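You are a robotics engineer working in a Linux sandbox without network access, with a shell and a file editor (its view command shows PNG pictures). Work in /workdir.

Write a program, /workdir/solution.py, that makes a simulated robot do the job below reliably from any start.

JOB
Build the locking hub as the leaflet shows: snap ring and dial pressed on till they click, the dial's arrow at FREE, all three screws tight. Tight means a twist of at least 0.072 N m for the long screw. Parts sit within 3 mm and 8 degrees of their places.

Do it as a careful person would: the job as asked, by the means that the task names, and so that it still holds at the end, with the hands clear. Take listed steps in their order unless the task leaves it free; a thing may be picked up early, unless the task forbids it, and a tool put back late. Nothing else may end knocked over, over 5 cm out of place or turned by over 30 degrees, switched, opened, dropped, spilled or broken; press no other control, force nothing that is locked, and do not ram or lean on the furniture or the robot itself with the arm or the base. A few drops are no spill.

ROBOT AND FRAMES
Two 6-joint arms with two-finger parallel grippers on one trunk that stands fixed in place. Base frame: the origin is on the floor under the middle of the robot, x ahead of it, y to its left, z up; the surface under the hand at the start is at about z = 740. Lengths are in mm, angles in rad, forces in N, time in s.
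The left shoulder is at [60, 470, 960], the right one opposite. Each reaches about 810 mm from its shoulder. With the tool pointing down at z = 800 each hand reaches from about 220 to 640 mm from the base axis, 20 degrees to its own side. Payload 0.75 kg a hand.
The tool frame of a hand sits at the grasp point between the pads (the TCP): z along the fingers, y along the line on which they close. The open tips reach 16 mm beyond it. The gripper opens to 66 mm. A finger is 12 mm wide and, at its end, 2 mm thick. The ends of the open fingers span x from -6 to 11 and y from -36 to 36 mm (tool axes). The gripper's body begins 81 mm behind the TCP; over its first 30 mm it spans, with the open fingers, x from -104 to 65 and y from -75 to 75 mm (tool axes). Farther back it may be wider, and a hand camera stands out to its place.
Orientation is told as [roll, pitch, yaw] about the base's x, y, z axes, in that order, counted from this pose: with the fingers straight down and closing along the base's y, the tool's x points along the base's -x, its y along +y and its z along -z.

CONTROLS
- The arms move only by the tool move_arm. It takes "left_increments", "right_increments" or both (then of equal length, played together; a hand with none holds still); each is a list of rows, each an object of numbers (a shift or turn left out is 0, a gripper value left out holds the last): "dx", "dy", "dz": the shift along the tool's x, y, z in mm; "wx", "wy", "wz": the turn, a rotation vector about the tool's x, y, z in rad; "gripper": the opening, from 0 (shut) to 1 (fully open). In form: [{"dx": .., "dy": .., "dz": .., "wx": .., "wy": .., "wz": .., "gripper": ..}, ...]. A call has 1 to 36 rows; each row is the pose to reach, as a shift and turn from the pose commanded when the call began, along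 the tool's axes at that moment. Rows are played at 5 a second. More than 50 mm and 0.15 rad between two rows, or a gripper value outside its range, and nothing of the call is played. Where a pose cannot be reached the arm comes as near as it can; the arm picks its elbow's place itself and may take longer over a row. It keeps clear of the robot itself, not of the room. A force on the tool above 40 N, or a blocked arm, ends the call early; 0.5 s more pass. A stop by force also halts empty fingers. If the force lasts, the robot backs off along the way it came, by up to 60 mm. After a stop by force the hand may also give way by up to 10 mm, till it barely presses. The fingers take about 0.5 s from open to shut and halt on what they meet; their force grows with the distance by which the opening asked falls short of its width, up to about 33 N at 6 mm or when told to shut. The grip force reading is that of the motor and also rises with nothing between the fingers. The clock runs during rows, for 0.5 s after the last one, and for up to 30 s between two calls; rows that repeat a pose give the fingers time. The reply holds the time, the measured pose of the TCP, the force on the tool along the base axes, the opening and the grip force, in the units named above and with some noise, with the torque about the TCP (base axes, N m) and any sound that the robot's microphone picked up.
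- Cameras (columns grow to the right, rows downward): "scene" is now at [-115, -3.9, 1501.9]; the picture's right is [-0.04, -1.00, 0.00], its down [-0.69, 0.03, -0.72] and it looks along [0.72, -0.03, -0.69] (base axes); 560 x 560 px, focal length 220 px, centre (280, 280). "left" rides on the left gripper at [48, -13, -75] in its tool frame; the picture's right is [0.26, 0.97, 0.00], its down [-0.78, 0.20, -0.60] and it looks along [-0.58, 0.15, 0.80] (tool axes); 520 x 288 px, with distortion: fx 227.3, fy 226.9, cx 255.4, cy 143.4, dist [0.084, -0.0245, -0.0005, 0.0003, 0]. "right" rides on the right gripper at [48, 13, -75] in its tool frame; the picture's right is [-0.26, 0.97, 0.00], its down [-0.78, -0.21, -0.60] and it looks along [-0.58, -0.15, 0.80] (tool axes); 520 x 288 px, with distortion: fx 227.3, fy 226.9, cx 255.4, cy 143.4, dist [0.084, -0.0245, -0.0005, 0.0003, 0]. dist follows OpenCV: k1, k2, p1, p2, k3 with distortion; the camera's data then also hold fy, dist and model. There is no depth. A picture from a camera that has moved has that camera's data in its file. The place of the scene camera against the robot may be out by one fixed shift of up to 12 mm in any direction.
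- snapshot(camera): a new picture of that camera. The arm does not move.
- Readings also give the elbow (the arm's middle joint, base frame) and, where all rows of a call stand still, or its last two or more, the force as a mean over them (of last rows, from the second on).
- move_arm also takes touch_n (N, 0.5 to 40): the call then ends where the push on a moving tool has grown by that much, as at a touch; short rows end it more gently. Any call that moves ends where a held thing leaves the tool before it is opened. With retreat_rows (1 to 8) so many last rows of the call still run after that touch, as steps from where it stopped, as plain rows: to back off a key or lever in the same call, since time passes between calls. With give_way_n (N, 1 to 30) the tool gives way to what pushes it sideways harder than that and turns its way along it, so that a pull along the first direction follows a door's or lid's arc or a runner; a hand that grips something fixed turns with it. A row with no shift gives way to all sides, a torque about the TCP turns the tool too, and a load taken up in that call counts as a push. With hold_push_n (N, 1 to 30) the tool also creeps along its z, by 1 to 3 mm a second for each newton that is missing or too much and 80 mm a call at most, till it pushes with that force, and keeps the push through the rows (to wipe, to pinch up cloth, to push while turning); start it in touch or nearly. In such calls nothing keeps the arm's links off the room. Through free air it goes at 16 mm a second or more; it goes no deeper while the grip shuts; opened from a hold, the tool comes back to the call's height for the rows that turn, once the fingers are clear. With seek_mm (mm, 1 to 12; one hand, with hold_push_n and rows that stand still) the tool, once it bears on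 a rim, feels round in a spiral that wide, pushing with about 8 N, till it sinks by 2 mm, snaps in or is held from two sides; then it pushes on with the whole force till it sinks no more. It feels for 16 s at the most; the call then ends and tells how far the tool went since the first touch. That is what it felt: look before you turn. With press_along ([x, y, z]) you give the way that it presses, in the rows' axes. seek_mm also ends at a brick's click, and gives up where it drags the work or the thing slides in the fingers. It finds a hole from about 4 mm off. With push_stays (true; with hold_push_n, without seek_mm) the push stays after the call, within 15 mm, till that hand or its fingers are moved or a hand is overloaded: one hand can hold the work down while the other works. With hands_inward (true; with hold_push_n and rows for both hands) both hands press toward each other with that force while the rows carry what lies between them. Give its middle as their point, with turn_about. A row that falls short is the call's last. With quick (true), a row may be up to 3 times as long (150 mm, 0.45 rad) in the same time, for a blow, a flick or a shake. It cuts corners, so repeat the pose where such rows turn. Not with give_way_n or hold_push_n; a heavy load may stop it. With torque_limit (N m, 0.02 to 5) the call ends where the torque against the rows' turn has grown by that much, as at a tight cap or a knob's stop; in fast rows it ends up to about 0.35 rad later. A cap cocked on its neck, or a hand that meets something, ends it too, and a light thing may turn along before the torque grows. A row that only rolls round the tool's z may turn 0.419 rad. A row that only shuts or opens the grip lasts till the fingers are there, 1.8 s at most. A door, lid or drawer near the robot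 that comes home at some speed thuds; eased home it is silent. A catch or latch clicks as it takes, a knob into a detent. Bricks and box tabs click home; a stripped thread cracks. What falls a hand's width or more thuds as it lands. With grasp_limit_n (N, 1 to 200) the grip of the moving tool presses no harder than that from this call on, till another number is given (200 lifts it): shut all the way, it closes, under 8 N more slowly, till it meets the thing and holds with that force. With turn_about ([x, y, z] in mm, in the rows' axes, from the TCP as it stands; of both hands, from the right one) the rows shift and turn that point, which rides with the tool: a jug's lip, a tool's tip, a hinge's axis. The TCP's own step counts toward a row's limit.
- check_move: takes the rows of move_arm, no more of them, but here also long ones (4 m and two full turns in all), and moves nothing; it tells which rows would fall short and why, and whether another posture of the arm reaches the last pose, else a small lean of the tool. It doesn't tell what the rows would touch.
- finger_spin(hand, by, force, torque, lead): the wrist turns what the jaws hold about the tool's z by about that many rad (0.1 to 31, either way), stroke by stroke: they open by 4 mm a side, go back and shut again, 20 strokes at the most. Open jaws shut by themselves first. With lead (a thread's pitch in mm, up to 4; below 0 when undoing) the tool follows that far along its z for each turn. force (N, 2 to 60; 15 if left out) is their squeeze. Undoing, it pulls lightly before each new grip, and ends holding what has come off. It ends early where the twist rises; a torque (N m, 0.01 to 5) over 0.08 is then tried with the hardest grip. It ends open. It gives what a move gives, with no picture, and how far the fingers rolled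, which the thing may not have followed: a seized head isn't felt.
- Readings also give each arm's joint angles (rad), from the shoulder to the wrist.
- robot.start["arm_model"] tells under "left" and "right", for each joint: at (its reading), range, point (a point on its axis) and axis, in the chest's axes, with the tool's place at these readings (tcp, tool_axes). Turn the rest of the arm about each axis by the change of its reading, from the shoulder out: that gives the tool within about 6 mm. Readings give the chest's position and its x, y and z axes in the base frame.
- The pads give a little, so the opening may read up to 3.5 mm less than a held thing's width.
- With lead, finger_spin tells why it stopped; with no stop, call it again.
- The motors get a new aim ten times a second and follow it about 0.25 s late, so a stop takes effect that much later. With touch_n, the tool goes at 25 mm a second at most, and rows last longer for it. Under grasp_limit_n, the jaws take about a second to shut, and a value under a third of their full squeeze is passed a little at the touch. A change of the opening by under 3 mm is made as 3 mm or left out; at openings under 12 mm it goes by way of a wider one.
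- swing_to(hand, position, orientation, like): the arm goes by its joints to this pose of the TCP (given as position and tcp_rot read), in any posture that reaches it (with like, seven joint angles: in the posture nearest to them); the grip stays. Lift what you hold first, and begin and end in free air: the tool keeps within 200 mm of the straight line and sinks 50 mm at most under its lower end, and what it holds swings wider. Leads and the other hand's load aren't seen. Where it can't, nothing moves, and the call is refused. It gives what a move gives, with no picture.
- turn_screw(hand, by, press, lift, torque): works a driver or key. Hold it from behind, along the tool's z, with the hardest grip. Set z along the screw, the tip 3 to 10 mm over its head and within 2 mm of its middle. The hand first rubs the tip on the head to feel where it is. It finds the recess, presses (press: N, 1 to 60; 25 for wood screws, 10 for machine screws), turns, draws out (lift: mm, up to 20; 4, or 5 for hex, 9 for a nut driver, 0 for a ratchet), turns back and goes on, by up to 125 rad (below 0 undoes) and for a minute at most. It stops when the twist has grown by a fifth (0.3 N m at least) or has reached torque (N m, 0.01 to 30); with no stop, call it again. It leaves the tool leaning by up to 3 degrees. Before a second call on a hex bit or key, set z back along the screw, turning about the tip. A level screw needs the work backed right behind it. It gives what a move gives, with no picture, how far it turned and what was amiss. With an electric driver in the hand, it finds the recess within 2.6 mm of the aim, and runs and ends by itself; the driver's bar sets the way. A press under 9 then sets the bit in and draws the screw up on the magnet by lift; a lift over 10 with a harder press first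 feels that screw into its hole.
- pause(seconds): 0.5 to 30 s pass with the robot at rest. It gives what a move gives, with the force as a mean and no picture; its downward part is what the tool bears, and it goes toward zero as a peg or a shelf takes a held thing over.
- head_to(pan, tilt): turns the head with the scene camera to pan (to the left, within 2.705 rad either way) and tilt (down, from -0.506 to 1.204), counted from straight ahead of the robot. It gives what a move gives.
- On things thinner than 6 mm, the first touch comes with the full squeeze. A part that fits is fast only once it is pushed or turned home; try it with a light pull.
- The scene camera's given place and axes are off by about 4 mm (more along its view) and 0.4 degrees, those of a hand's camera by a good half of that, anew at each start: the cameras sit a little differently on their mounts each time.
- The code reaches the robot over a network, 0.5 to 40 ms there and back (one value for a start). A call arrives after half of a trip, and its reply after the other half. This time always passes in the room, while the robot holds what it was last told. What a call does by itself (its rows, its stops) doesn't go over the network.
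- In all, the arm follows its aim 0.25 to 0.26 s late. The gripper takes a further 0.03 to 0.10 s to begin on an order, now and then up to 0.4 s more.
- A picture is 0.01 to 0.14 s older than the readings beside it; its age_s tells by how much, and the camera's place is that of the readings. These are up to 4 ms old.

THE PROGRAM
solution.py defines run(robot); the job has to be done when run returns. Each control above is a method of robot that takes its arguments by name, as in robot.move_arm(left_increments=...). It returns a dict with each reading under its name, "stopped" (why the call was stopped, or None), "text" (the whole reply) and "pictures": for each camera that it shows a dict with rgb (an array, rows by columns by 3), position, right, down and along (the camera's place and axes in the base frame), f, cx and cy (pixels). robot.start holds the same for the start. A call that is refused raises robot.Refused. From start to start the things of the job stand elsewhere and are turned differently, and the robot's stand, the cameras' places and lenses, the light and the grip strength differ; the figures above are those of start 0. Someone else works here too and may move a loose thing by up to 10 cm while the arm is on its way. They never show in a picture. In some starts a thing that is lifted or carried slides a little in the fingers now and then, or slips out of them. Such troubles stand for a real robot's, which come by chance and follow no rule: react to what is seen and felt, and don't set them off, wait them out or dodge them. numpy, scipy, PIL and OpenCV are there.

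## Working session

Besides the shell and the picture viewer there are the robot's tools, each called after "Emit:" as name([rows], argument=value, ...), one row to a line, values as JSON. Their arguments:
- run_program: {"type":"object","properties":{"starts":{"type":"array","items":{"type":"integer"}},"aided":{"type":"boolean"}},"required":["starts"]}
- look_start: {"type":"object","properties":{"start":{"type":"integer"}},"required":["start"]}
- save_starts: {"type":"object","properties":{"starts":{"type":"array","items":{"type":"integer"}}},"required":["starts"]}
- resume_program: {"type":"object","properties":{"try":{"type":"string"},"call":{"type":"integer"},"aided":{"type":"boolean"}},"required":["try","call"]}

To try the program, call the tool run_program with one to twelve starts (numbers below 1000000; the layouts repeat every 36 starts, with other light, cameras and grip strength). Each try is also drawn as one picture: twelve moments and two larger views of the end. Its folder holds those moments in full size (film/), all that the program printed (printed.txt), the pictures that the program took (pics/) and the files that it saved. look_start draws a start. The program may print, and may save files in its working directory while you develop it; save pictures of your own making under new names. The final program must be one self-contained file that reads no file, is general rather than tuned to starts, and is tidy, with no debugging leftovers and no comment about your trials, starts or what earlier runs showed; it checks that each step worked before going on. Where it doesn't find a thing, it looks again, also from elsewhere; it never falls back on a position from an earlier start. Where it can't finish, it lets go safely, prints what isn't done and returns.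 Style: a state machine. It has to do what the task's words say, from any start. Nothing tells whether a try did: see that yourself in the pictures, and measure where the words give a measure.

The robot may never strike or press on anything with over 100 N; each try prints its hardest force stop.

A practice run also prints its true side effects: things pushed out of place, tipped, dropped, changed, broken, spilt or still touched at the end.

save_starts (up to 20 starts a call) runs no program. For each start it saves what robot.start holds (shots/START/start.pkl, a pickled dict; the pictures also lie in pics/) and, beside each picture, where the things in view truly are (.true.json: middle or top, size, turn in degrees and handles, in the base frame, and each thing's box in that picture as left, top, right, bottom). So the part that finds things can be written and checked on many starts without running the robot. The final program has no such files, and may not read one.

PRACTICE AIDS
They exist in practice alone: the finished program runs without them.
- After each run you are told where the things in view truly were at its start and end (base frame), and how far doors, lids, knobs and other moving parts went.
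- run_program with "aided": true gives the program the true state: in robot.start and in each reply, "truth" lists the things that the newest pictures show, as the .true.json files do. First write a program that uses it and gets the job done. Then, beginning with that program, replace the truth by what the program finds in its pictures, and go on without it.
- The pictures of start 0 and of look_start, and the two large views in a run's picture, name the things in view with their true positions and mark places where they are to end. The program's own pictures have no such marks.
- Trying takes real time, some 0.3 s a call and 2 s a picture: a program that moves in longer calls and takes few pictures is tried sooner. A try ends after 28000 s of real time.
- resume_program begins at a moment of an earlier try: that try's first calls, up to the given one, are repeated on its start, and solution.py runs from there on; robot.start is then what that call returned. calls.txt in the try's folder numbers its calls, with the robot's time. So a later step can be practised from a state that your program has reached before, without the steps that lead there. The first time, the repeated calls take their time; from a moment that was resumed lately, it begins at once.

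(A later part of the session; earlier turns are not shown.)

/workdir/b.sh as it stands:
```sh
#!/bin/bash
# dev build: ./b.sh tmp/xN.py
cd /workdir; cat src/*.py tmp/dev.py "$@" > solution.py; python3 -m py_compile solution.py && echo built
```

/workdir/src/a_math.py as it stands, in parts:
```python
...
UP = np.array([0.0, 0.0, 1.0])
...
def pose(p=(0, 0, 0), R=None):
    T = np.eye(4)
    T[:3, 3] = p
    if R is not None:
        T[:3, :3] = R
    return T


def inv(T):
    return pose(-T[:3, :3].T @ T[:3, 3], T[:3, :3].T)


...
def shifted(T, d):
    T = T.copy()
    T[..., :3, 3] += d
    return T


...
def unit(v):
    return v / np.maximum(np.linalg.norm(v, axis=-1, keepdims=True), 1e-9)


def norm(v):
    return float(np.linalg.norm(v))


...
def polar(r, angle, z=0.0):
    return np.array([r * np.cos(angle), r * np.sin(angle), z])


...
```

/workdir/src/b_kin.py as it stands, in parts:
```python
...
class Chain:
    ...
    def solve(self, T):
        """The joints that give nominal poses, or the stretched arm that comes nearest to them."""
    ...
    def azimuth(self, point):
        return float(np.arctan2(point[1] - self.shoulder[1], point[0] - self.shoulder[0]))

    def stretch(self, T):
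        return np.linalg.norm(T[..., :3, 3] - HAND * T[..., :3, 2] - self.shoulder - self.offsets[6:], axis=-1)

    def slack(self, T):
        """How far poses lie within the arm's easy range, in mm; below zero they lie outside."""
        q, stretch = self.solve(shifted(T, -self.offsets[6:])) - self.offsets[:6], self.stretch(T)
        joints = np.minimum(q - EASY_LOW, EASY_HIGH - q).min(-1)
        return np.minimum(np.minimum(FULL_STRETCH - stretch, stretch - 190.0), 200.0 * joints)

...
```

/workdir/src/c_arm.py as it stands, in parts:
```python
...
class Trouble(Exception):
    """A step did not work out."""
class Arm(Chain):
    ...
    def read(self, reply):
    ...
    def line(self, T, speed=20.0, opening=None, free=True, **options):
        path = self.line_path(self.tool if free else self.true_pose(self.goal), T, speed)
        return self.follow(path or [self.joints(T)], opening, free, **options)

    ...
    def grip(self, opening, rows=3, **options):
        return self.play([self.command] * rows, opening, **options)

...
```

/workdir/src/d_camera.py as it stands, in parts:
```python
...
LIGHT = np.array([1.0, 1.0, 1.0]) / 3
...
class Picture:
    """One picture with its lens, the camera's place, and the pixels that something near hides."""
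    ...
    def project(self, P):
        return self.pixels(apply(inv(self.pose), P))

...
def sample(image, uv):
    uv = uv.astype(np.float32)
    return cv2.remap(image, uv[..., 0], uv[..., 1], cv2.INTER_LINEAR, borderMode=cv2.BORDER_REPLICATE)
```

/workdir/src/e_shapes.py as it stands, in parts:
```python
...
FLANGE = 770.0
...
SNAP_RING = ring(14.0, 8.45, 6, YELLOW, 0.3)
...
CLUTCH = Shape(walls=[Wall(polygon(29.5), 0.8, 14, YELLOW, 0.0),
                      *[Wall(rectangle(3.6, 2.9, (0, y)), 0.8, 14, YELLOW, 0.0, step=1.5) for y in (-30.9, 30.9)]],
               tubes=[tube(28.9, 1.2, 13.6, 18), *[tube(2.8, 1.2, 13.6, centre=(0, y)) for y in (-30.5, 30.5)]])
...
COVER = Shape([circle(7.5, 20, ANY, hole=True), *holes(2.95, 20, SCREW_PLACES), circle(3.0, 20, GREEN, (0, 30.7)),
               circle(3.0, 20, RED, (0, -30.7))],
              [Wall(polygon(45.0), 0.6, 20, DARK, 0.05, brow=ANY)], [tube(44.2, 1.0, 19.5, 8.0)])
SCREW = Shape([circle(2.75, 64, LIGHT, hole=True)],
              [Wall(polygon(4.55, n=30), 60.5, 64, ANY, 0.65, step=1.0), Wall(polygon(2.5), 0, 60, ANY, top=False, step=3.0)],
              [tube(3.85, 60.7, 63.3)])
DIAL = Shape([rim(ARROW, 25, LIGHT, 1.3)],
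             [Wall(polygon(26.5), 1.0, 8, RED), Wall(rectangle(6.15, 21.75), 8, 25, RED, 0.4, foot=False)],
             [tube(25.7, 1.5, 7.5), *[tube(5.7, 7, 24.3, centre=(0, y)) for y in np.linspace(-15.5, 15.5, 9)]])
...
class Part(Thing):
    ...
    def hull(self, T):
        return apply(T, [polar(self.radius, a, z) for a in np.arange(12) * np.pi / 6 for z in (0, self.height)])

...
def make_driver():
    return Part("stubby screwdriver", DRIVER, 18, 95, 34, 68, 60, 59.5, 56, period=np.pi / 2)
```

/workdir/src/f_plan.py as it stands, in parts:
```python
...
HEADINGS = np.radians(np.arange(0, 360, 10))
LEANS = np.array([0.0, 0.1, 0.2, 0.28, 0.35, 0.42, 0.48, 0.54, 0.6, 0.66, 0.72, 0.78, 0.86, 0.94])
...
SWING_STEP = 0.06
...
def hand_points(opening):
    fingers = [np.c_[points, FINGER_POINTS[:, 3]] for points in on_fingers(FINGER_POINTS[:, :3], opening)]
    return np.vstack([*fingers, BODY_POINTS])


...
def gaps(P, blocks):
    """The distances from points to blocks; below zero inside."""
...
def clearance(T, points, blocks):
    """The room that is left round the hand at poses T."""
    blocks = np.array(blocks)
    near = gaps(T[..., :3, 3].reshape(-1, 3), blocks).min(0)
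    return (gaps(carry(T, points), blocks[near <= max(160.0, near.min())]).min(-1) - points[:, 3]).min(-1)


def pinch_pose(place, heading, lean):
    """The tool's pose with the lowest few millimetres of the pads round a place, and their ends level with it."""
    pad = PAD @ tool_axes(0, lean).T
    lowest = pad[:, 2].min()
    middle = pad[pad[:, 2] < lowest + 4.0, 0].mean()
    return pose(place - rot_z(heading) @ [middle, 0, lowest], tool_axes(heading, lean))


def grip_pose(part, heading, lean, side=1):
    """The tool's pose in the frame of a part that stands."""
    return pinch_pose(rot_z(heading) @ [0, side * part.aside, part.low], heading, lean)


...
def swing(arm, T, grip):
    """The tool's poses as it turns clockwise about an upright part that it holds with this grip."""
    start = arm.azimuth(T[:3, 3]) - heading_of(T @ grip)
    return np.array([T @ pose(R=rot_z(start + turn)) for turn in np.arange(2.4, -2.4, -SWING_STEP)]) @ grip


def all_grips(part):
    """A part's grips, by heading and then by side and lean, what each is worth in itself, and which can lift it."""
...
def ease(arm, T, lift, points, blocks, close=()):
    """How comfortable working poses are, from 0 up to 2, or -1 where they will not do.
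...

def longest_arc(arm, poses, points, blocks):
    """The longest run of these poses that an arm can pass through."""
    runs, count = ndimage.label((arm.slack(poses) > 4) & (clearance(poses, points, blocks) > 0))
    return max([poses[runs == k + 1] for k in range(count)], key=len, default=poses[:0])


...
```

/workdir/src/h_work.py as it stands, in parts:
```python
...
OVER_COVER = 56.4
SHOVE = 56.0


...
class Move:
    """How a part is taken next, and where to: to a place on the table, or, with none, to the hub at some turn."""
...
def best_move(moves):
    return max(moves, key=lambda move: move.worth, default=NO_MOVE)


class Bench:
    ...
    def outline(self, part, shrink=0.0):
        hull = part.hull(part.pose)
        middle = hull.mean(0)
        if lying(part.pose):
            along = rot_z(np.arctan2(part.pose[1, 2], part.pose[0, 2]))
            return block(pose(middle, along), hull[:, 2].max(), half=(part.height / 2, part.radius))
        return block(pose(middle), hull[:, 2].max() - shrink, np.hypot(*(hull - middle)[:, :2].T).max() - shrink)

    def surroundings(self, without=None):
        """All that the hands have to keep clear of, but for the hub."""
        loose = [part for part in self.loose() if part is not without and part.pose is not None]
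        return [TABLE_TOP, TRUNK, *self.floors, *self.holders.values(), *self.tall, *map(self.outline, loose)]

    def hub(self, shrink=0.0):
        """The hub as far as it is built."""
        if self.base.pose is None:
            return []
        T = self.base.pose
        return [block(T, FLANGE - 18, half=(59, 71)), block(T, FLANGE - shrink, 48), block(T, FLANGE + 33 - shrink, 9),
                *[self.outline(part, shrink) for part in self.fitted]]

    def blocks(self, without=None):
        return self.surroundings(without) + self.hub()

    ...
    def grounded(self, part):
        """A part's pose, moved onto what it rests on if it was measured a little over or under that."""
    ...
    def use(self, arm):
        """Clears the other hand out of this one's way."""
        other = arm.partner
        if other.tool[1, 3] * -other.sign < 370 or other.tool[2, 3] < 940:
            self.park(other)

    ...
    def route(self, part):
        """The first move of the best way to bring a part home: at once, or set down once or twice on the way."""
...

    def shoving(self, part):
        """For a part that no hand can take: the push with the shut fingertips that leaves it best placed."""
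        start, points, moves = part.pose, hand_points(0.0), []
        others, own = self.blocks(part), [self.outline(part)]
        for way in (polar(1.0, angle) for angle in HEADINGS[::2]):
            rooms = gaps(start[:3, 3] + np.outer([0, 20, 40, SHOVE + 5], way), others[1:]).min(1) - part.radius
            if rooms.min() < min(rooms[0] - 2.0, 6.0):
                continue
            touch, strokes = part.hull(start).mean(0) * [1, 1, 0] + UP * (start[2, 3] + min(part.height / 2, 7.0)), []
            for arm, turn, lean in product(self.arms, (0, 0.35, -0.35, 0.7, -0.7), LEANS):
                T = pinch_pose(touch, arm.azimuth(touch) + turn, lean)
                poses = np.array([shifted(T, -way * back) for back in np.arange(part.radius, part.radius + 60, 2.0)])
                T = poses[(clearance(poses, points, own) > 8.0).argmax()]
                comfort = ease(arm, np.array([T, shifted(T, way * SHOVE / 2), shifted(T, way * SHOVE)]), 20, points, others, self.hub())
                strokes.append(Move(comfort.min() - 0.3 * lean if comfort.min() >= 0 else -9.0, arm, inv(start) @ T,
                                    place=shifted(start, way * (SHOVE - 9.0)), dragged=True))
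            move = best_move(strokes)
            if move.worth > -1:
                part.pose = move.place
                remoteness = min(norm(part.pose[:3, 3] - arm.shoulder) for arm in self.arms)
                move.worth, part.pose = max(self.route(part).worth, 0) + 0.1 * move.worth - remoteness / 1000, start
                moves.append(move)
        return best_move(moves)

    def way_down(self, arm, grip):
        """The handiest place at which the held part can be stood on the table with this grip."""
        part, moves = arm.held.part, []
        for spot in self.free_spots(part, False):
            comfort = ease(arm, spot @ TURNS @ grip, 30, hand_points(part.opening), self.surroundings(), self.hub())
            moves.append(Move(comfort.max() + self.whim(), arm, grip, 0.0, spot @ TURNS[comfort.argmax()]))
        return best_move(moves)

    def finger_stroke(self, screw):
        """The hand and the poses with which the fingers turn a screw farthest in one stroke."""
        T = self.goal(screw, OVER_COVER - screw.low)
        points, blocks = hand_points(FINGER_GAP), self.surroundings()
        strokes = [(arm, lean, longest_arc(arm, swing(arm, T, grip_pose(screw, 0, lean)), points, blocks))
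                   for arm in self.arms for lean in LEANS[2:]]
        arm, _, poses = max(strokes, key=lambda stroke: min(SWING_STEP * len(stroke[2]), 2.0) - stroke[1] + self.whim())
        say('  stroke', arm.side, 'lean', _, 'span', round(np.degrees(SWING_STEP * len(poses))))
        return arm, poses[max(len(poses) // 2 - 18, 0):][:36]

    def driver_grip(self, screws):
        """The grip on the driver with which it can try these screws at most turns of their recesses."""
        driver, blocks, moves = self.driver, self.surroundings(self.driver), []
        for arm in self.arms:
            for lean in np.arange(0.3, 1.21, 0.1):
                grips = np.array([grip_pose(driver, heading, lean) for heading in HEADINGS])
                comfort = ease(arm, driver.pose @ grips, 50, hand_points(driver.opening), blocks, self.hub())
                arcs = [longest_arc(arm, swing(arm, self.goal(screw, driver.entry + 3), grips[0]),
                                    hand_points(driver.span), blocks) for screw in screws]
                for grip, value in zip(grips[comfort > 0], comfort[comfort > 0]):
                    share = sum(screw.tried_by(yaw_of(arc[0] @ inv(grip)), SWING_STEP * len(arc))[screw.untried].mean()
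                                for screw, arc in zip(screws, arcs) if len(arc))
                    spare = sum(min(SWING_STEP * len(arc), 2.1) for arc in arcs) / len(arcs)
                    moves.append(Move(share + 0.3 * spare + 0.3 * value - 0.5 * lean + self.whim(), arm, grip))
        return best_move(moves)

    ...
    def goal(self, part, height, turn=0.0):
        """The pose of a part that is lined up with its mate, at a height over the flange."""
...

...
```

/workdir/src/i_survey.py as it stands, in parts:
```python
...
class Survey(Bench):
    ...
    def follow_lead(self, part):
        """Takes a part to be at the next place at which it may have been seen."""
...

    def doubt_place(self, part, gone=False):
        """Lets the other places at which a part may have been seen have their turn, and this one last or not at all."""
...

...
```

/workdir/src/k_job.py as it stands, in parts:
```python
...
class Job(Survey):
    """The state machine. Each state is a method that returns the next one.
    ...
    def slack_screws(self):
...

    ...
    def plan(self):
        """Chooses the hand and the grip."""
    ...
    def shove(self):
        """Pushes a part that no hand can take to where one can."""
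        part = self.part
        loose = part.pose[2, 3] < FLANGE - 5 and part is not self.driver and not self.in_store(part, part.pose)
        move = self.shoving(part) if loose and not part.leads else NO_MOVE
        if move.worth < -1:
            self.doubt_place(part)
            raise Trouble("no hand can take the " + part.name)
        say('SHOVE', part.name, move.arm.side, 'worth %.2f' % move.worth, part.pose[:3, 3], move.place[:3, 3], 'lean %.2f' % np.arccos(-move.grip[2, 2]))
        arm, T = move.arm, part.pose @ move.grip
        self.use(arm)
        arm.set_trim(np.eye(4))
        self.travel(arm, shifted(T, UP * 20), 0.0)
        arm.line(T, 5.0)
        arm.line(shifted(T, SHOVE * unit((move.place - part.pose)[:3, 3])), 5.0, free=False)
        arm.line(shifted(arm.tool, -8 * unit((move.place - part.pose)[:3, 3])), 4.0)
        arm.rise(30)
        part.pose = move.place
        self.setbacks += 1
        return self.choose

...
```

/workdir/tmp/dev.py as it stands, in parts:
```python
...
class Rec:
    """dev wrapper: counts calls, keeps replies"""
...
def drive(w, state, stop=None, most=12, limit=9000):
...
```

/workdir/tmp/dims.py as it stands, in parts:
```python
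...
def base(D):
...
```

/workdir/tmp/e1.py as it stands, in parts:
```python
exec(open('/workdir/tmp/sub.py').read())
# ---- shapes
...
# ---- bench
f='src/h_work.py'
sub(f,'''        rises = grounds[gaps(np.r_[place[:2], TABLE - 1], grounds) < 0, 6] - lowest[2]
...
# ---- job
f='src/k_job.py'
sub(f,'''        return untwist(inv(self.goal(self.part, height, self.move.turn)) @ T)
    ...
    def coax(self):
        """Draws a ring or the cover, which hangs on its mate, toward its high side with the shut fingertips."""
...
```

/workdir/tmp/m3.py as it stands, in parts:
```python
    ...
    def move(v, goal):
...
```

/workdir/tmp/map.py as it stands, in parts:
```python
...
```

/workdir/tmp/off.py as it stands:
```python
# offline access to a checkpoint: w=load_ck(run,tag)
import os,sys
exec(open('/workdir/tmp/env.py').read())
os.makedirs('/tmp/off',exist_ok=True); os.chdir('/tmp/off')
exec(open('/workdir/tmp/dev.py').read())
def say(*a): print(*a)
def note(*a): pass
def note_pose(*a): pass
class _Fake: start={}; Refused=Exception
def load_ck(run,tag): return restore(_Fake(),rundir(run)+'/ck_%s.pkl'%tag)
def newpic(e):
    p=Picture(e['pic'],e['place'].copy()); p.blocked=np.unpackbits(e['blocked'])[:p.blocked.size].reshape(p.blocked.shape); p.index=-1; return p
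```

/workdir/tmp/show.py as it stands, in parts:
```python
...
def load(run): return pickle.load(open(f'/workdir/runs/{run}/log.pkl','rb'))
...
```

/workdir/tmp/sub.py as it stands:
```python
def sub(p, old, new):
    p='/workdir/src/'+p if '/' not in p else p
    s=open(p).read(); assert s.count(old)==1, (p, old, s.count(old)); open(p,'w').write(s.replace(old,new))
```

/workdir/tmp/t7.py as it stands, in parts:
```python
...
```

```bash
cd /workdir; python3 - <<'E'
import pickle
s=pickle.load(open('/workdir/shots/0/start.pkl','rb'))
m=s['arm_model']['right']
print(str(m)[:1500])
AT=pickle.load(open('/workdir/tmp/alltruth.pkl','rb'))
for k in sorted(AT):
    d=[t for t in AT[k][1] if 'screwdriver' in t['name']]; print(k,[ (t['centre']) for t in d][:2],end='; ')
E
export OMP_NUM_THREADS=1 OPENBLAS_NUM_THREADS=1; python3 tmp/t7.py
```

```text
{'at': [0.88, 0.14364, 0.0, 1.28125, -0.00175, 1.73311, 0.87458], 'range': [[-3.05433, 3.05433], [-1.81514, 1.22173], [0.0, 0.0], [0.03491, 3.10669], [-3.05433, 3.05433], [-1.8326, 2.19911], [-3.05433, 3.05433]], 'point': [[60.0, -470.0, -48.1], [60.0, -470.0, 0.0], [60.0, -470.0, 0.0], [124.9, -391.5, 288.4], [251.0, -239.0, 317.5], [314.0, -162.7, 332.1], [313.0, -164.1, 227.3]], 'axis': [[0.0, 0.0, 1.0], [-0.7708, 0.6371, 0.0], [0.0, 0.0, 0.0], [-0.7708, 0.6371, 0.0], [0.6303, 0.7626, 0.1455], [-0.7706, 0.6373, -0.0017], [-0.009, -0.0135, -0.9999]], 'slides': [False, False, False, False, False, False, False], 'tcp': [312.3, -165.4, 132.3], 'tool_axes': [[-1.0, -0.0043, 0.0083], [-0.0044, 0.9999, -0.0135], [-0.0082, -0.0135, -0.9999]]}
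0 [[605.0, -362.0, 794.0], [602.0, -360.0, 760.0]]; 1 [[658.0, -155.0, 794.0], [657.0, -151.0, 760.0]]; 2 [[515.0, -96.0, 794.0], [512.0, -93.0, 760.0]]; 3 [[598.0, -251.0, 794.0], [597.0, -246.0, 760.0]]; 4 [[556.0, -339.0, 794.0], [552.0, -336.0, 760.0]]; 5 [[616.0, -228.0, 794.0], [616.0, -224.0, 760.0]]; 6 [[600.0, -280.0, 794.0], [596.0, -278.0, 760.0]]; 7 [[647.0, -158.0, 794.0], [644.0, -154.0, 760.0]]; 8 [[584.0, -175.0, 794.0], [583.0, -171.0, 760.0]]; 9 [[639.0, -283.0, 794.0], [637.0, -279.0, 760.0]]; 10 [[555.0, -277.0, 794.0], [554.0, -273.0, 760.0]]; 11 [[627.0, -194.0, 794.0], [625.0, -190.0, 760.0]]; 13 [[617.0, -400.0, 794.0], [617.0, -395.0, 760.0]]; 14 [[480.0, -192.0, 794.0], [479.0, -187.0, 760.0]]; 17 [[581.0, -252.0, 794.0], [578.0, -250.0, 760.0]]; 18 [[631.0, -351.0, 794.0], [630.0, -347.0, 760.0]]; 048_start1 [447. 136.] driver [ 663. -150.  745.] offs [-0. -1.  8.]
   lean 0.5 pick headings 50 arcs [0, 0, 0]
   lean 0.6 pick headings 70 arcs [0, 0, 58]
   lean 0.7 pick headings 90 arcs [0, 0, 79]
   lean 0.8 pick headings 90 arcs [0, 24, 93]
   lean 0.9 pick headings 90 arcs [38, 52, 100]
   lean 1.0 pick headings 90 arcs [58, 65, 45]
   lean 1.1 pick headings 90 arcs [28, 28, 45]
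   lean 1.2 pick headings 70 arcs [28, 31, 52]
   lean 1.3 pick headings 60 arcs [31, 34, 48]
   lean 1.4 pick headings 60 arcs [28, 31, 41]
   lean 1.5 pick headings 30 arcs [24, 28, 38]
049_start6 [546.  33.] driver [ 600. -279.  744.] offs [-3. -2.  4.]
   lean 0.5 pick headings 190 arcs [0, 0, 52]
   lean 0.6 pick headings 190 arcs [0, 0, 79]
   lean 0.7 pick headings 180 arcs [0, 41, 93]
   lean 0.8 pick headings 170 arcs [31, 65, 107]
   lean 0.9 pick headings 160 arcs [58, 79, 113]
   lean 1.0 pick headings 150 arcs [65, 41, 48]
   lean 1.1 pick headings 140 arcs [31, 38, 52]
   lean 1.2 pick headings 130 arcs [31, 41, 52]
   lean 1.3 pick headings 120 arcs [38, 41, 52]
   lean 1.4 pick headings 110 arcs [34, 38, 48]
   lean 1.5 pick headings 90 arcs [28, 34, 41]
049_start10 [502.  89.] driver [ 568. -271.  748.] offs [ 1. -4.  9.]
   lean 0.5 pick headings 230 arcs [0, 0, 10]
   lean 0.6 pick headings 220 arcs [0, 0, 65]
   lean 0.7 pick headings 200 arcs [0, 0, 86]
   lean 0.8 pick headings 200 arcs [0, 45, 93]
   lean 0.9 pick headings 190 arcs [45, 62, 103]
   lean 1.0 pick headings 170 arcs [58, 72, 48]
   lean 1.1 pick headings 150 arcs [28, 34, 52]
   lean 1.2 pick headings 150 arcs [31, 38, 52]
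   lean 1.3 pick headings 130 arcs [34, 38, 48]
   lean 1.4 pick headings 120 arcs [31, 34, 45]
   lean 1.5 pick headings 100 arcs [24, 31, 38]
049_start11 [491.  82.] driver [ 625. -196.  742.] offs [ 1. -0.  4.]
   lean 0.5 pick headings 130 arcs [0, 0, 58]
   lean 0.6 pick headings 130 arcs [0, 0, 86]
   lean 0.7 pick headings 140 arcs [0, 38, 100]
   lean 0.8 pick headings 120 arcs [45, 65, 107]
   lean 0.9 pick headings 110 arcs [58, 79, 52]
   lean 1.0 pick headings 120 arcs [34, 34, 48]
   lean 1.1 pick headings 120 arcs [28, 34, 48]
   lean 1.2 pick headings 110 arcs [31, 38, 52]
   lean 1.3 pick headings 90 arcs [38, 41, 52]
   lean 1.4 pick headings 90 arcs [34, 34, 48]
   lean 1.5 pick headings 70 arcs [31, 34, 45]
049_start14 [493.  86.] driver [ 481. -187.  744.] offs [-1. -0.  7.]
   lean 0.5 pick headings 300 arcs [0, 0, 48]
   lean 0.6 pick headings 260 arcs [0, 0, 79]
   lean 0.7 pick headings 240 arcs [0, 24, 93]
   lean 0.8 pick headings 220 arcs [31, 58, 107]
   lean 0.9 pick headings 200 arcs [58, 72, 107]
   lean 1.0 pick headings 200 arcs [65, 34, 48]
   lean 1.1 pick headings 170 arcs [31, 34, 52]
   lean 1.2 pick headings 160 arcs [31, 38, 55]
   lean 1.3 pick headings 160 arcs [38, 38, 52]
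   lean 1.4 pick headings 120 arcs [34, 34, 48]
   lean 1.5 pick headings 100 arcs [28, 34, 41]
049_start2 [447.  89.] driver [517. -90. 745.] offs [ 1. -3.  8.]
   lean 0.5 pick headings 170 arcs [0, 0, 93]
   lean 0.6 pick headings 170 arcs [0, 38, 107]
   lean 0.7 pick headings 170 arcs [52, 65, 117]
   lean 0.8 pick headings 150 arcs [72, 79, 120]
   lean 0.9 pick headings 150 arcs [79, 93, 62]
   lean 1.0 pick headings 150 arcs [41, 45, 55]
   lean 1.1 pick headings 120 arcs [38, 41, 62]
   lean 1.2 pick headings 120 arcs [45, 48, 58]
   lean 1.3 pick headings 110 arcs [41, 45, 58]
   lean 1.4 pick headings 50 arcs [41, 41, 55]
   lean 1.5 pick headings 50 arcs [34, 38, 48]
```

```bash
cd /workdir; cat > tmp/t9.py <<'E'
# offline planner test from the truth of the shots: t9.py layouts
exec(open('/workdir/tmp/off.py').read())
import json
def say(*a): pass
AT=pickle.load(open('/workdir/tmp/alltruth.pkl','rb'))
def plan_all(w):
    out=[]
    for part in w.parts:
        if part.shape is DIAL:
            m=w.driver_grip(w.slack_screws()); out.append('drv %.1f lean %.1f'%(m.worth,np.arccos(-m.grip[2,2]) if m.arm else -1))
        w.part=part; s=part.name.split()[-1][:3] if part.shape not in (SNAP_RING,CLUTCH) else part.name[:3]; part.leads=[]; n=len(s)
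        for k in range(6):
            if w.plan()==w.shove:
                t0=time.time(); m=w.shoving(part)
                if m.worth<-1: s+=' FAIL(%d,%d)'%tuple(part.pose[:2,3]); break
                s+=' shove %s%.1f(%d,%d)[%.0fs]'%(m.arm.side[0],m.worth,*m.place[:2,3],time.time()-t0); part.pose=m.place; continue
            m=w.move; s+=' %s%.1f'%(m.arm.side[0],m.worth)
            if m.place is None: break
            s+=('~' if m.dragged else '>')+'(%d,%d)'%tuple(m.place[:2,3]); part.pose=m.place
        if len(s)>n+5 or m.worth<1.3: out.append(s)
        part.pose=w.goal(part,part.seat,w.move.turn); w.fitted.append(part)
    return ' | '.join(out)
if __name__=='__main__':
  for r in sys.argv[1].split(','):
    w=load_ck(r,'c0' if r.startswith('053') else 'found'); t0=time.time()
    for p in (*w.parts,w.driver): p.dropped=False; p.doubted=[]
    w.driver.__dict__.update({k:v for k,v in make_driver().__dict__.items() if k!='pose'})
    if r in('053_start36','053_start5','053_start38'): w.follow_lead(w.parts[1])
    print(r,w.base.pose[:2,3].round(),plan_all(w),'%.0fs'%(time.time()-t0),flush=True)
E
export OMP_NUM_THREADS=1 OPENBLAS_NUM_THREADS=1; (python3 tmp/t9.py 053_start4,053_start3,053_start7,053_start9,048_start1,049_start0,049_start2,049_start5 > tmp/o1.txt 2>&1 &  python3 tmp/t9.py 049_start6,049_start8,049_start10,049_start11,049_start13,049_start14,049_start17,049_start18 > tmp/o2.txt 2>&1; wait); cat tmp/o1.txt tmp/o2.txt
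```

```text
053_start4 [497. -17.] bod r2.0>(365,-85) r2.3 | cov FAIL(627,4) | drv 3.8 lean 0.7 11s
053_start3 [501. -15.] drv 3.8 lean 0.8 2s
053_start7 [491. 136.] cam r2.0>(350,5) l2.3 | cov r1.3~(365,20) l2.3 | drv 0.9 lean 0.9 | dia r1.3>(350,5) l1.8 6s
053_start9 [547.  26.] cov r0.3~(425,-85) r1.0>(410,5) l1.3 | drv 2.4 lean 0.8 8s
048_start1 [447. 136.] pin l1.3>(284,68) l2.4 | cov r1.6>(320,95) l2.3 | drv 1.8 lean 0.9 | dia r1.3>(320,5) l1.8 14s
049_start0 [496. -66.] drv 4.0 lean 0.5 4s
049_start2 [447.  89.] drv 3.7 lean 0.7 5s
049_start5 [498.  -9.] pin l1.2>(345,147) r2.3 | cov r1.0~(605,-115) r1.6 | drv 3.8 lean 0.8 12s
049_start6 [546.  33.] cov r0.8~(410,-85) l1.5 | drv 2.6 lean 0.9 | dia r1.3>(410,5) l1.7 7s
049_start8 [446.  37.] drv 3.8 lean 0.8 3s
049_start10 [502.  89.] cov r0.3~(575,-100) r1.6>(380,-40) l2.2 | drv 2.1 lean 0.9 | dia r1.3>(365,5) l1.8 7s
049_start11 [491.  82.] cov r1.8>(365,-55) l2.1 | drv 2.2 lean 0.8 5s
049_start13 [496. -62.] drv 4.0 lean 0.5 2s
049_start14 [493.  86.] bod r2.0>(365,-40) l2.3 | clu r1.8>(365,-25) l2.2 | cov r1.5>(350,95) l2.3 | drv 2.3 lean 0.9 | dia r1.3>(350,5) l1.8 10s
049_start17 [447. -66.] cov r1.4~(575,-130) r2.1 | drv 4.1 lean 0.3 4s
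049_start18 [499. -10.] drv 3.8 lean 0.8 3s
```

```bash
cd /workdir; cat > tmp/t10.py <<'E'
exec(open('/workdir/tmp/off.py').read())
import json
for k in (12,15,16,19,7,1):
    s=pickle.load(open('/workdir/shots/%d/start.pkl'%k,'rb')); d=s['pictures']['scene']
    T=pose(d['position'],np.column_stack([d['right'],d['down'],d['along']])); p=Picture(d,T)
    G=np.array([[x,y,FLANGE] for x in np.arange(420,580,4) for y in np.arange(-110,180,4)],float)
    ring_=np.array([polar(r,a) for r in (25,36) for a in np.arange(12)*np.pi/6]); out=np.array([polar(60,a,-22) for a in np.arange(12)*np.pi/6])
    g=p.tones@LIGHT
    v=sample(g.astype(np.float32),p.project(G[:,None]+ring_)).mean(1)-sample(g.astype(np.float32),p.project(G[:,None]+out)).mean(1)
    tr=json.load(open('/workdir/shots/%d/pics/000_scene.true.json'%k)); tr=tr if isinstance(tr,list) else tr.get('things',tr)
    print(k,G[v.argmax()],[t['centre'] for t in tr if 'screwdriver' in t['name']])
E
python3 tmp/t10.py; cat > tmp/t11.py <<'E'
exec(open('/workdir/tmp/off.py').read())
w=load_ck('053_start4','c9'); part=w.parts[9]; part.pose=w.grounded(part); start=part.pose; points=hand_points(0.0)
others, own = w.blocks(part), [w.outline(part)]
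for angle in HEADINGS[::2]:
    way=polar(1.0,angle)
    rooms = gaps(start[:3, 3] + np.outer([0, 20, 40, SHOVE + 5], way), others[1:]).min(1) - part.radius
    if rooms.min() < min(rooms[0] - 2.0, 6.0): continue
    touch=part.hull(start).mean(0) * [1, 1, 0] + UP * (start[2, 3] + 7); out=[]
    for arm, turn, lean in product(w.arms, (0, 0.35, -0.35, 0.7, -0.7), [*LEANS,1.05,1.15]):
        T = pinch_pose(touch, arm.azimuth(touch) + turn, lean)
        poses = np.array([shifted(T, -way * back) for back in np.arange(part.radius, part.radius + 60, 2.0)])
        T = poses[(clearance(poses, points, own) > 8.0).argmax()]
        S=np.array([T, shifted(T, way * SHOVE / 2), shifted(T, way * SHOVE)])
        out.append((min(arm.slack(S).min(),clearance(S,points,others).min()),arm.side,turn,lean,arm.slack(S),clearance(S,points,others)))
    print(round(np.degrees(angle)),max(out,key=lambda o:o[0])[1:])
E
python3 tmp/t11.py
```

```text
12 [444. -66. 770.] [[531.0, -299.0, 794.0]]
15 [468.  34. 770.] [[588.0, -220.0, 794.0]]
16 [452.  94. 770.] [[554.0, -120.0, 794.0], [553.0, -116.0, 760.0]]
19 [444. -18. 770.] [[580.0, -331.0, 794.0], [576.0, -329.0, 760.0]]
7 [488. 138. 770.] [[647.0, -158.0, 794.0]]
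1 [448. 146. 770.] [[658.0, -155.0, 794.0], [657.0, -151.0, 760.0]]
40 ('right', 0.35, np.float64(0.86), array([ 24.48,  17.04, -10.37]), array([  3.06,  -9.32, -13.47]))
60 ('right', 0.35, np.float64(0.86), array([ 31.44,  12.84, -13.59]), array([  7.14,  -3.43, -13.47]))
80 ('right', 0.35, np.float64(0.86), array([ 23.13,   8.  , -13.04]), array([  7.14,   4.34, -13.47]))
100 ('right', 0, np.float64(0.78), array([ 17.11,   5.49, -10.56]), array([ -4.65, -12.49, -12.1 ]))
260 ('left', 0, np.float64(0.78), array([17.59,  6.62, -8.29]), array([  2.32,  -3.51, -10.57]))
280 ('left', -0.35, np.float64(0.94), array([23.55, 10.4 , -6.77]), array([-8.77, -8.77,  2.62]))
300 ('left', -0.35, np.float64(0.94), array([31.48, 14.9 , -7.13]), array([-8.77, -8.77,  3.21]))
320 ('left', -0.35, np.float64(0.94), array([36.56, 18.85, -4.54]), array([ 1.62, -8.77,  4.95]))
```

```bash
cd /workdir; cat > tmp/t11.py <<'E'
exec(open('/workdir/tmp/off.py').read())
w=load_ck('053_start4','c9'); part=w.parts[9]; part.pose=w.grounded(part); start=part.pose; points=hand_points(0.0)
grips,worth,lifts=all_grips(part)
for x in (610,627,645):
  for y in (4,-10,-20,-30,-45,-60):
    part.pose=pose([x,y,740],start[:3,:3]); T=part.pose@grips; arm=w.arms[1]
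    sl=np.minimum(arm.slack(T),arm.slack(shifted(T,UP*25))+3); cl=np.minimum(clearance(T,hand_points(part.opening),w.surroundings(part)),clearance(T,hand_points(part.opening),w.hub(1.5)))
    v=np.minimum(sl,cl); i=np.unravel_index(v.argmax(),v.shape)
    print(x,y,'slack %.0f room %.0f lean %.2f'%(sl[i],cl[i],LEANS[i[1]%len(LEANS)]),end=' | ')
  print()
part.pose=start
others, own = w.blocks(part), [w.outline(part)]
for angle in np.radians([250,270,290]):
  for L,h in ((30,7),(30,14),(45,14)):
    way=polar(1.0,angle)
    touch=part.hull(start).mean(0) * [1, 1, 0] + UP * (start[2, 3] + h); out=[]
    for arm, turn, lean in product(w.arms[:1], np.arange(-0.6,0.61,0.15), [*LEANS[6:],1.05,1.15]):
        T = pinch_pose(touch, arm.azimuth(touch) + turn, lean)
        poses = np.array([shifted(T, -way * back) for back in np.arange(part.radius, part.radius + 60, 2.0)])
        T = poses[(clearance(poses, points, own) > 6.0).argmax()]
        S=np.array([T, shifted(T, way * L / 2), shifted(T, way * L)])
        out.append((min(arm.slack(S).min()+5,clearance(S,points,others).min()),arm.side,round(turn,2),lean,arm.slack(S),clearance(S,points,others),clearance(S,points,w.hub())))
    print(round(np.degrees(angle)),L,h,*max(out,key=lambda o:o[0])[1:])
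E
python3 tmp/t11.py
```

```text
610 4 slack -8 room -6 lean 0.86 | 610 -10 slack 5 room -0 lean 0.94 | 610 -20 slack 10 room 9 lean 0.94 | 610 -30 slack 14 room 13 lean 0.94 | 610 -45 slack 16 room 13 lean 0.66 | 610 -60 slack 16 room 13 lean 0.54 | 
627 4 slack -1 room -6 lean 0.86 | 627 -10 slack 2 room -2 lean 0.78 | 627 -20 slack 3 room 1 lean 0.72 | 627 -30 slack 11 room 7 lean 0.86 | 627 -45 slack 16 room 13 lean 0.86 | 627 -60 slack 16 room 13 lean 0.72 | 
645 4 slack -10 room 1 lean 0.94 | 645 -10 slack -1 room -3 lean 0.94 | 645 -20 slack -1 room 2 lean 0.86 | 645 -30 slack 5 room 7 lean 0.86 | 645 -45 slack 10 room 8 lean 0.78 | 645 -60 slack 15 room 13 lean 0.78 | 
250 30 7 left 0.0 0.86 [9.26 9.81 6.08] [-1.72 -2.71 -1.47] [31.77 16.84  1.96]
250 30 14 left 0.15 0.78 [10.65  6.2   0.96] [ 2.87  0.78 -0.74] [16.4   3.47 -0.74]
250 45 14 left -0.15 0.78 [ 6.5   0.93 -6.39] [-2.7   7.67  2.21] [44.82 22.62  2.21]
270 30 7 left 0.0 0.78 [20.55 17.14  9.06] [-0.14  0.23 -1.47] [27.1  12.78 -1.47]
270 30 14 left 0.0 0.78 [22.45 20.21 12.16] [6.86 0.23 1.54] [27.78 13.61  1.54]
270 45 14 left -0.15 0.78 [24.2  13.45 -0.19] [ 2.71 -0.75  2.8 ] [41.3  22.57  2.8 ]
290 30 7 left 0.0 0.66 [27.19 16.13  2.64] [6.97 7.23 3.21] [19.2   7.31  3.21]
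290 30 14 left 0.0 0.66 [30.09 19.04  5.59] [13.96  8.42  7.2 ] [22.41 12.8   7.2 ]
290 45 14 left -0.3 0.78 [31.27 16.9  -1.82] [ 3.82  0.43 13.06] [35.31 31.72 17.44]
```

```bash
cd /workdir; cat > tmp/e2.py <<'E'
exec(open('/workdir/tmp/sub.py').read())
f='src/h_work.py'
s=open(f).read(); a=s.index('    def shoving(self'); b=s.index('    def way_down(self')
s=s[:a]+'''    def shove_along(self, part, way):
        """The longest and handiest push along a direction that the shut fingertips can give a part."""
        middle, points, others = part.hull(part.pose).mean(0), hand_points(0.0), self.blocks(part)
        steps, moves = np.outer(np.arange(-part.radius - 45, 60, SHOVE_STEP), way), []
        rooms = gaps(middle + steps[steps @ way > 0], others[1:]).min(1) - part.radius
        most = np.append(rooms < min(rooms[0] - 2.0, 6.0), True).argmax()
        for arm, turn, lean in product(self.arms, np.arange(-0.6, 0.61, 0.15), LEANS[1::2] if most > 6 else []):
            T = pinch_pose(middle + UP * 0.2 * part.height, arm.azimuth(middle) + turn, lean)
            poses = shifted(np.tile(T, (len(steps), 1, 1)), steps)
            poses = poses[max((clearance(poses, points, [self.outline(part)]) < 6.0).argmax() - 1, 0):][:most]
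            comfort = ease(arm, poses, 20, points, others, self.hub())
            count = np.append(comfort < 0, True).argmax()
            if count > 6:
                moves.append(Move(count / 10 + comfort[:count].mean() - 0.3 * lean, arm, inv(part.pose) @ poses[0],
                                  place=shifted(part.pose, way * (SHOVE_STEP * (count - 1) - SHOVE_GAP))))
        return best_move(moves)

    def shoving(self, part):
        """For a part that no hand can take: the push that leaves it best placed."""
        start, moves = part.pose, [self.shove_along(part, polar(1.0, angle)) for angle in HEADINGS[::2]]
        for move in moves:
            if move.arm:
                part.pose, remoteness = move.place, min(norm(move.place[:3, 3] - arm.shoulder) for arm in self.arms)
                move.worth, part.pose = max(self.route(part).worth, -0.8) + 0.1 * move.worth + 1 - remoteness / 500, start
        return best_move(moves)

'''+s[b:]
s=s.replace('SHOVE = 56.0\n','SHOVE_STEP, SHOVE_GAP = 4.0, 8.0\n')
open(f,'w').write(s)
f='src/k_job.py'
sub(f,'''        if move.worth < -1:
            self.doubt_place(part)
            raise Trouble("no hand can take the " + part.name)
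        say('SHOVE\'''','''        if not move.arm:
            self.doubt_place(part)
            raise Trouble("no hand can take the " + part.name)
        say('SHOVE\'''')
sub(f,'''        arm, T = move.arm, part.pose @ move.grip
        self.use(arm)''','''        arm, T, way = move.arm, part.pose @ move.grip, unit((move.place - part.pose)[:3, 3])
        self.use(arm)''')
sub(f,'''        arm.line(shifted(T, SHOVE * unit((move.place - part.pose)[:3, 3])), 5.0, free=False)
        arm.line(shifted(arm.tool, -8 * unit((move.place - part.pose)[:3, 3])), 4.0)
''','''        arm.line(shifted(move.place @ move.grip, SHOVE_GAP * way), 5.0, free=False)
        arm.line(shifted(arm.tool, -SHOVE_GAP * way), 4.0)
''')
E
python3 tmp/e2.py; sed -i 's/if m.worth<-1: s+/if not m.arm: s+/' tmp/t9.py;  python3 tmp/t9.py 053_start4
```

```text
053_start4 [497. -17.] bod r2.0>(365,-85) r2.3 | cov shove l0.5(632,-27)[21s] r0.8~(575,-190) r1.9 | drv 3.8 lean 0.7 27s
```

```bash
cd /workdir; cat > tmp/t7.py <<'E'
exec(open('/workdir/tmp/off.py').read())
def say(*a): pass
def arc(arm,poses,points,blocks,W,q4):
    q=arm.solve(shifted(poses,-arm.offsets[6:]))-arm.offsets[:6]
    ok=(arm.stretch(poses)<W)&(q[:,4]>q4)&(abs(q[:,3])<2.7)&(clearance(poses,points,blocks)>0)
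    runs,count=ndimage.label(ok); return round(np.degrees(SWING_STEP*max([(runs==k+1).sum() for k in range(count)],default=0)))
for r in ('053_start7','053_start1','053_start9'):
    w=load_ck(r,'c0'); d=w.driver
    for part in w.parts[:-1]:
        if part.shape is SCREW: part.mate=COVER
        part.pose=w.goal(part,part.seat,0); w.fitted.append(part)
    arm=w.arms[1]; blocks=w.surroundings(d)
    print(r,w.base.pose[:2,3].round(),'driver',d.pose[:3,3].round(), 'offs', arm.offsets*np.r_[[100]*6,1,1,1])
    for lean in np.arange(0.85,1.55,0.05):
        g=grip_pose(d,0,lean)
        print('   lean %.2f'%lean,*[[arc(arm,swing(arm,w.goal(s,63),g),hand_points(d.span),blocks,W,q4) for s in w.slack_screws()] for W,q4 in ((594,.22),(602,.2),(602,.1))],
          'free',[round(np.degrees(SWING_STEP*(arm.stretch(swing(arm,w.goal(s,63),g))<600).sum())) for s in w.slack_screws()])
E
python3 tmp/t7.py
```

```text
053_start7 [491. 136.] driver [ 644. -153.  744.] offs [ 1.16  0.81 -0.21 -3.75  1.69  1.97 -0.3   3.53  6.1 ]
   lean 0.85 [0, 0, 76] [0, 10, 86] [0, 10, 86] free [0, 0, 79]
   lean 0.90 [0, 10, 79] [0, 34, 86] [0, 34, 86] free [0, 31, 86]
   lean 0.95 [0, 31, 86] [24, 45, 93] [24, 45, 93] free [17, 45, 93]
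   lean 1.00 [21, 45, 34] [38, 52, 41] [38, 52, 93] free [31, 52, 93]
   lean 1.05 [31, 52, 38] [45, 58, 41] [45, 58, 45] free [45, 58, 96]
   lean 1.10 [21, 21, 34] [52, 28, 41] [52, 65, 45] free [52, 62, 100]
   lean 1.15 [17, 21, 38] [21, 24, 41] [58, 28, 45] free [52, 65, 100]
   lean 1.20 [17, 21, 41] [21, 28, 48] [24, 31, 52] free [58, 69, 100]
   lean 1.25 [17, 24, 45] [24, 28, 48] [28, 34, 48] free [58, 72, 103]
   lean 1.30 [21, 28, 45] [24, 31, 48] [31, 34, 48] free [65, 72, 107]
   lean 1.35 [24, 31, 41] [28, 34, 45] [28, 34, 45] free [65, 72, 107]
   lean 1.40 [28, 31, 41] [28, 34, 45] [28, 34, 45] free [65, 76, 107]
   lean 1.45 [28, 28, 41] [31, 31, 45] [31, 31, 45] free [65, 76, 107]
   lean 1.50 [24, 28, 41] [28, 31, 45] [28, 31, 45] free [65, 79, 107]
053_start1 [446. 136.] driver [ 662. -149.  746.] offs [-0.68 -0.    0.54  2.89 -2.19  2.13  0.48 -0.75  5.37]
   lean 0.85 [24, 45, 93] [38, 52, 100] [38, 52, 100] free [38, 52, 100]
   lean 0.90 [38, 52, 100] [52, 65, 107] [52, 65, 107] free [52, 58, 107]
   lean 0.95 [52, 58, 100] [58, 65, 107] [58, 65, 107] free [58, 65, 107]
   lean 1.00 [58, 65, 45] [65, 72, 52] [65, 72, 113] free [65, 72, 107]
   lean 1.05 [65, 34, 45] [72, 79, 48] [72, 79, 52] free [65, 76, 113]
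   lean 1.10 [28, 28, 45] [31, 34, 48] [72, 79, 55] free [72, 79, 113]
   lean 1.15 [28, 31, 52] [31, 34, 52] [38, 38, 55] free [72, 79, 113]
   lean 1.20 [28, 31, 52] [31, 34, 52] [38, 41, 52] free [79, 86, 113]
   lean 1.25 [31, 34, 52] [34, 41, 55] [38, 41, 55] free [79, 86, 113]
   lean 1.30 [34, 38, 52] [38, 38, 55] [38, 38, 55] free [79, 86, 113]
   lean 1.35 [34, 38, 48] [38, 41, 52] [38, 41, 52] free [79, 86, 113]
   lean 1.40 [34, 34, 48] [38, 38, 52] [38, 38, 52] free [86, 86, 117]
   lean 1.45 [31, 34, 48] [34, 38, 52] [34, 38, 52] free [86, 86, 117]
   lean 1.50 [31, 34, 45] [34, 38, 48] [34, 38, 48] free [86, 86, 113]
053_start9 [547.  26.] driver [ 638. -292.  745.] offs [ 0.51  0.5   0.4  -8.27  1.35 -5.03 -2.62  3.85  4.39]
   lean 0.85 [58, 79, 113] [65, 86, 120] [65, 86, 120] free [65, 86, 120]
   lean 0.90 [65, 86, 55] [72, 93, 124] [72, 93, 124] free [72, 93, 120]
   lean 0.95 [72, 89, 52] [79, 96, 55] [79, 96, 127] free [76, 93, 124]
   lean 1.00 [76, 38, 48] [83, 45, 55] [83, 100, 58] free [79, 100, 127]
   lean 1.05 [31, 38, 52] [38, 41, 55] [86, 45, 58] free [86, 100, 127]
   lean 1.10 [31, 38, 55] [34, 41, 55] [38, 48, 62] free [86, 100, 127]
   lean 1.15 [31, 41, 58] [38, 45, 62] [41, 52, 62] free [89, 103, 127]
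   lean 1.20 [34, 45, 58] [38, 48, 62] [45, 52, 62] free [93, 107, 127]
   lean 1.25 [41, 45, 58] [41, 48, 62] [41, 48, 62] free [93, 107, 131]
   lean 1.30 [41, 48, 55] [41, 48, 58] [41, 48, 58] free [93, 107, 131]
   lean 1.35 [41, 48, 55] [45, 48, 58] [45, 48, 58] free [93, 107, 131]
   lean 1.40 [41, 45, 55] [45, 45, 58] [45, 45, 58] free [93, 107, 131]
   lean 1.45 [38, 45, 55] [41, 45, 58] [41, 45, 58] free [93, 107, 131]
   lean 1.50 [38, 45, 55] [41, 45, 58] [41, 45, 58] free [93, 107, 131]
```

```bash
cd /workdir; cat > tmp/e2.py <<'E'
exec(open('/workdir/tmp/sub.py').read())
f='src/f_plan.py'
sub(f,'''def longest_arc(arm, poses, points, blocks):
    """The longest run of these poses that an arm can pass through."""
    runs, count = ndimage.label((arm.slack(poses) > 4) &''','''def longest_arc(arm, poses, points, blocks, slack=-3.0):
    """The longest run of these poses that an arm can pass through."""
    runs, count = ndimage.label((arm.slack(poses) > slack) &''')
f='src/h_work.py'
sub(f,"grip_pose(screw, 0, lean)), points, blocks))","grip_pose(screw, 0, lean)), points, blocks, 4.0))")
sub(f,"for lean in np.arange(0.3, 1.21, 0.1):","for lean in np.arange(0.3, 1.16, 0.05):")
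E
python3 tmp/e2.py; cat > tmp/x24.py <<'E'
def run(robot):
    w = Job(Rec(robot))
    drive(w, w.prepare, None, most=14, limit=9000)
E
cat > tmp/x25.py <<'E'
def run(robot):
    w = Job(Rec(robot))
    def stop(w, state):
        if w.floors and len(w.parts) == 14: w.parts = w.parts[2:5:2]; w.parts[1].seat = 4; w.parts[1].home[2, 3] = 4; w.parts[1].free = 8
        if w.floors and state == w.judge and not hasattr(w, 'cx'): w.cx = 1; w.part.pose = w.part.pose @ pose([1, 0, 24]); w.coax(); w.part.pose = w.goal(w.part, 0, w.move.turn)
        return len(w.fitted) == 1
    drive(w, w.prepare, stop, most=3, limit=1200)
E
./b.sh tmp/x25.py
```

```text
built
```

Emit:
run_program(starts=[39], aided=true)

```text
start 39: the program ran to its end; ended at 259 s after 213 calls; force stops 0; side effects: none; picture: runs/054_start39/film.png
truly, at the start (base frame, mm): dowel pin middle [574.0, 271.0, 753.0], turned 44.0 degrees; dowel pin middle [335.0, 127.0, 753.0], turned -105.0 degrees; bronze thrust washer middle [405.0, 168.0, 766.0], turned -84.0 degrees; drive gear middle [452.0, 366.0, 750.0], turned -138.0 degrees; return spring middle [330.0, -8.0, 753.0], turned 2.0 degrees; hub body middle [341.0, -113.0, 757.0], turned 13.0 degrees; clutch ring middle [423.0, -403.0, 747.0], turned -84.0 degrees; nylon cam middle [466.0, -228.0, 753.0], turned -14.0 degrees; hub cover middle [589.0, -146.0, 750.0], turned -107.0 degrees; snap ring middle [407.0, 98.0, 767.0], turned -84.0 degrees; long screw middle [632.0, 231.0, 784.0], turned -84.0 degrees; long screw middle [637.0, 191.0, 784.0], turned -84.0 degrees; long screw middle [641.0, 152.0, 784.0], turned -84.0 degrees; hub dial middle [651.0, -344.0, 752.0], turned 173.0 degrees; gear board middle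 [441.0, 162.0, 753.0], turned -84.0 degrees; long screw holder middle [637.0, 191.0, 766.0], turned -84.0 degrees
truly, at the end (base frame, mm): dowel pin middle [335.0, 127.0, 753.0], turned -105.0 degrees; bronze thrust washer middle [495.0, -15.0, 772.0], turned 180.0 degrees; drive gear middle [452.0, 366.0, 750.0], turned -138.0 degrees; return spring middle [330.0, -8.0, 753.0], turned 2.0 degrees; hub body middle [341.0, -113.0, 757.0], turned 13.0 degrees; clutch ring middle [423.0, -403.0, 747.0], turned -84.0 degrees; nylon cam middle [466.0, -228.0, 753.0], turned -14.0 degrees; hub cover middle [589.0, -146.0, 750.0], turned -107.0 degrees; snap ring middle [407.0, 99.0, 767.0], turned -84.0 degrees; hub dial middle [651.0, -344.0, 752.0], turned 173.0 degrees; gear board middle [440.0, 163.0, 753.0], turned -84.0 degrees; stubby screwdriver middle [598.0, -251.0, 794.0], turned -99.0 degrees; long screw holder middle [637.0, 191.0, 766.0], turned -84.0 degrees; screwdriver holder middle [597.0, -246.0, 760.0], turned -93.0 degrees; hub leaflet middle [812.0, -56.0, 873.0], turned -85.0 degrees
fitted 1 troubles 0
```

```bash
cd /workdir; awk '/== c0/{f=1} f' runs/054_start39/dbg.txt | cut -c1-170 | tail -32; ./b.sh tmp/x24.py
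```

```text
== c0 call 160 t 191 real 223
PLAN bronze thrust washer left worth 2.16 at [410. 168. 764.] tilt 0.00 lean 0.48 heading 27 turn 270 None False t 191
  first pic 49 score 0.75 [-0.3 -0.1  1.1 -0.   0.1  0. ] TRUE 405 168 z764..768 yaw 6 tilt 0
  second pic 50 score [0.74 0.75] [ 0.2  0.1  0.7  0.  -0.1 -0.5] [410.23 167.83 765.77]
   approach 1 [-0.61 -0.19  0.07]
  miss [-0.88 -0.54 -0.6 ]
  width 37.0 force 33.2
  hand pics [51] part [0.53] hub [] w 37.0 slid [-0.5 -0.2  0.6  0.   0.3 -0. ]
== h0 call 175 t 212 real 243
  hub right pic 52 score 0.89 [ 0.53  1.9  -1.02 -0.19 -0.34  0.47]
  calibrated 15 rms 1.47 [-1.11  0.3  -0.4   2.7  -1.57 -1.35  0.51 -0.48  4.53] [-0.29  0.22 -0.36  2.14 -2.18 -5.44  3.06 -2.37  4.05] [501.27 -15.5 ]
  hand pics [53, 54] part [0.59 0.82] hub [0.75 0.81] w 37.0 slid [ 0.3  0.1  0.4  1.2 -2.1 -0. ]
    off [-0.5  0.8 33.9  1.1 -1.9 -0.1] cams [ 0.3 -0.3 -1.1 -0.2 -0.1 -0.1] [-0.4  1.3  0.8 -0.  -0.   0. ] TRUE 496 -14 z802..807 yaw 270 tilt 0
   approach 2 [-0.37  0.05 -0.19]
    stroke [ 0.32 -0.18 -2.97]
    push 0 [ 0.48 -0.27 -6.58] F [ 4.  0. -2.] w 37.0 
  hand pics [55, 56] part [0.75 1.  ] hub [0.74 0.85] w 37.0 slid [-0.5 -0.2 -0.  -0.4  0.8  0. ]
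    off [-0.4 -0.7 17.7 -0.2  0.6 -0.1] cams [-0.3  0.   0.3 -0.1 -0.   0.1] [-0.7  0.3 -0.7 -0.  -0.   0.1] TRUE 495 -15 z786..791 yaw 270 tilt 1
    push 0 [-0.56 -0.25 11.73] F [ 2. -1.  1.] w 37.0 
    push 0 [-0.87 -0.26  6.21] F [-5. -0.  3.] w 37.0 
== i0 call 192 t 235 real 282
  inspect pics [57, 58] part [0.88 0.91] hub [0.74 0.87] off [ 0.1 -0.4  1.1 -1.  -0.4  0. ] TRUE 495 -15 z770..774 yaw 270 tilt 0
== n0 call 199 t 240 real 288
   approach 1 [ 0.45 -0.29  0.9 ]
    push 0 [-0.66 -0.33  0.79] F [-10.  -0.   5.] w 0.0 
    push 0 [0.54 0.19 0.61] F [-3.  0.  9.] w 0.0 
    push 3 [0.68 0.19 0.71] F [-2.  0.  7.] w 0.0 
    push 0 [-1.28 -1.3  -4.98] F [-9. -1.  7.] w 0.0 
    push 3 [-1.24 -1.29 -4.97] F [-6. -1.  6.] w 0.0 
== c1ttt call 213 t 259 real 302
END t 259 real 302 fitted 1 tight 3 troubles 0
built
```

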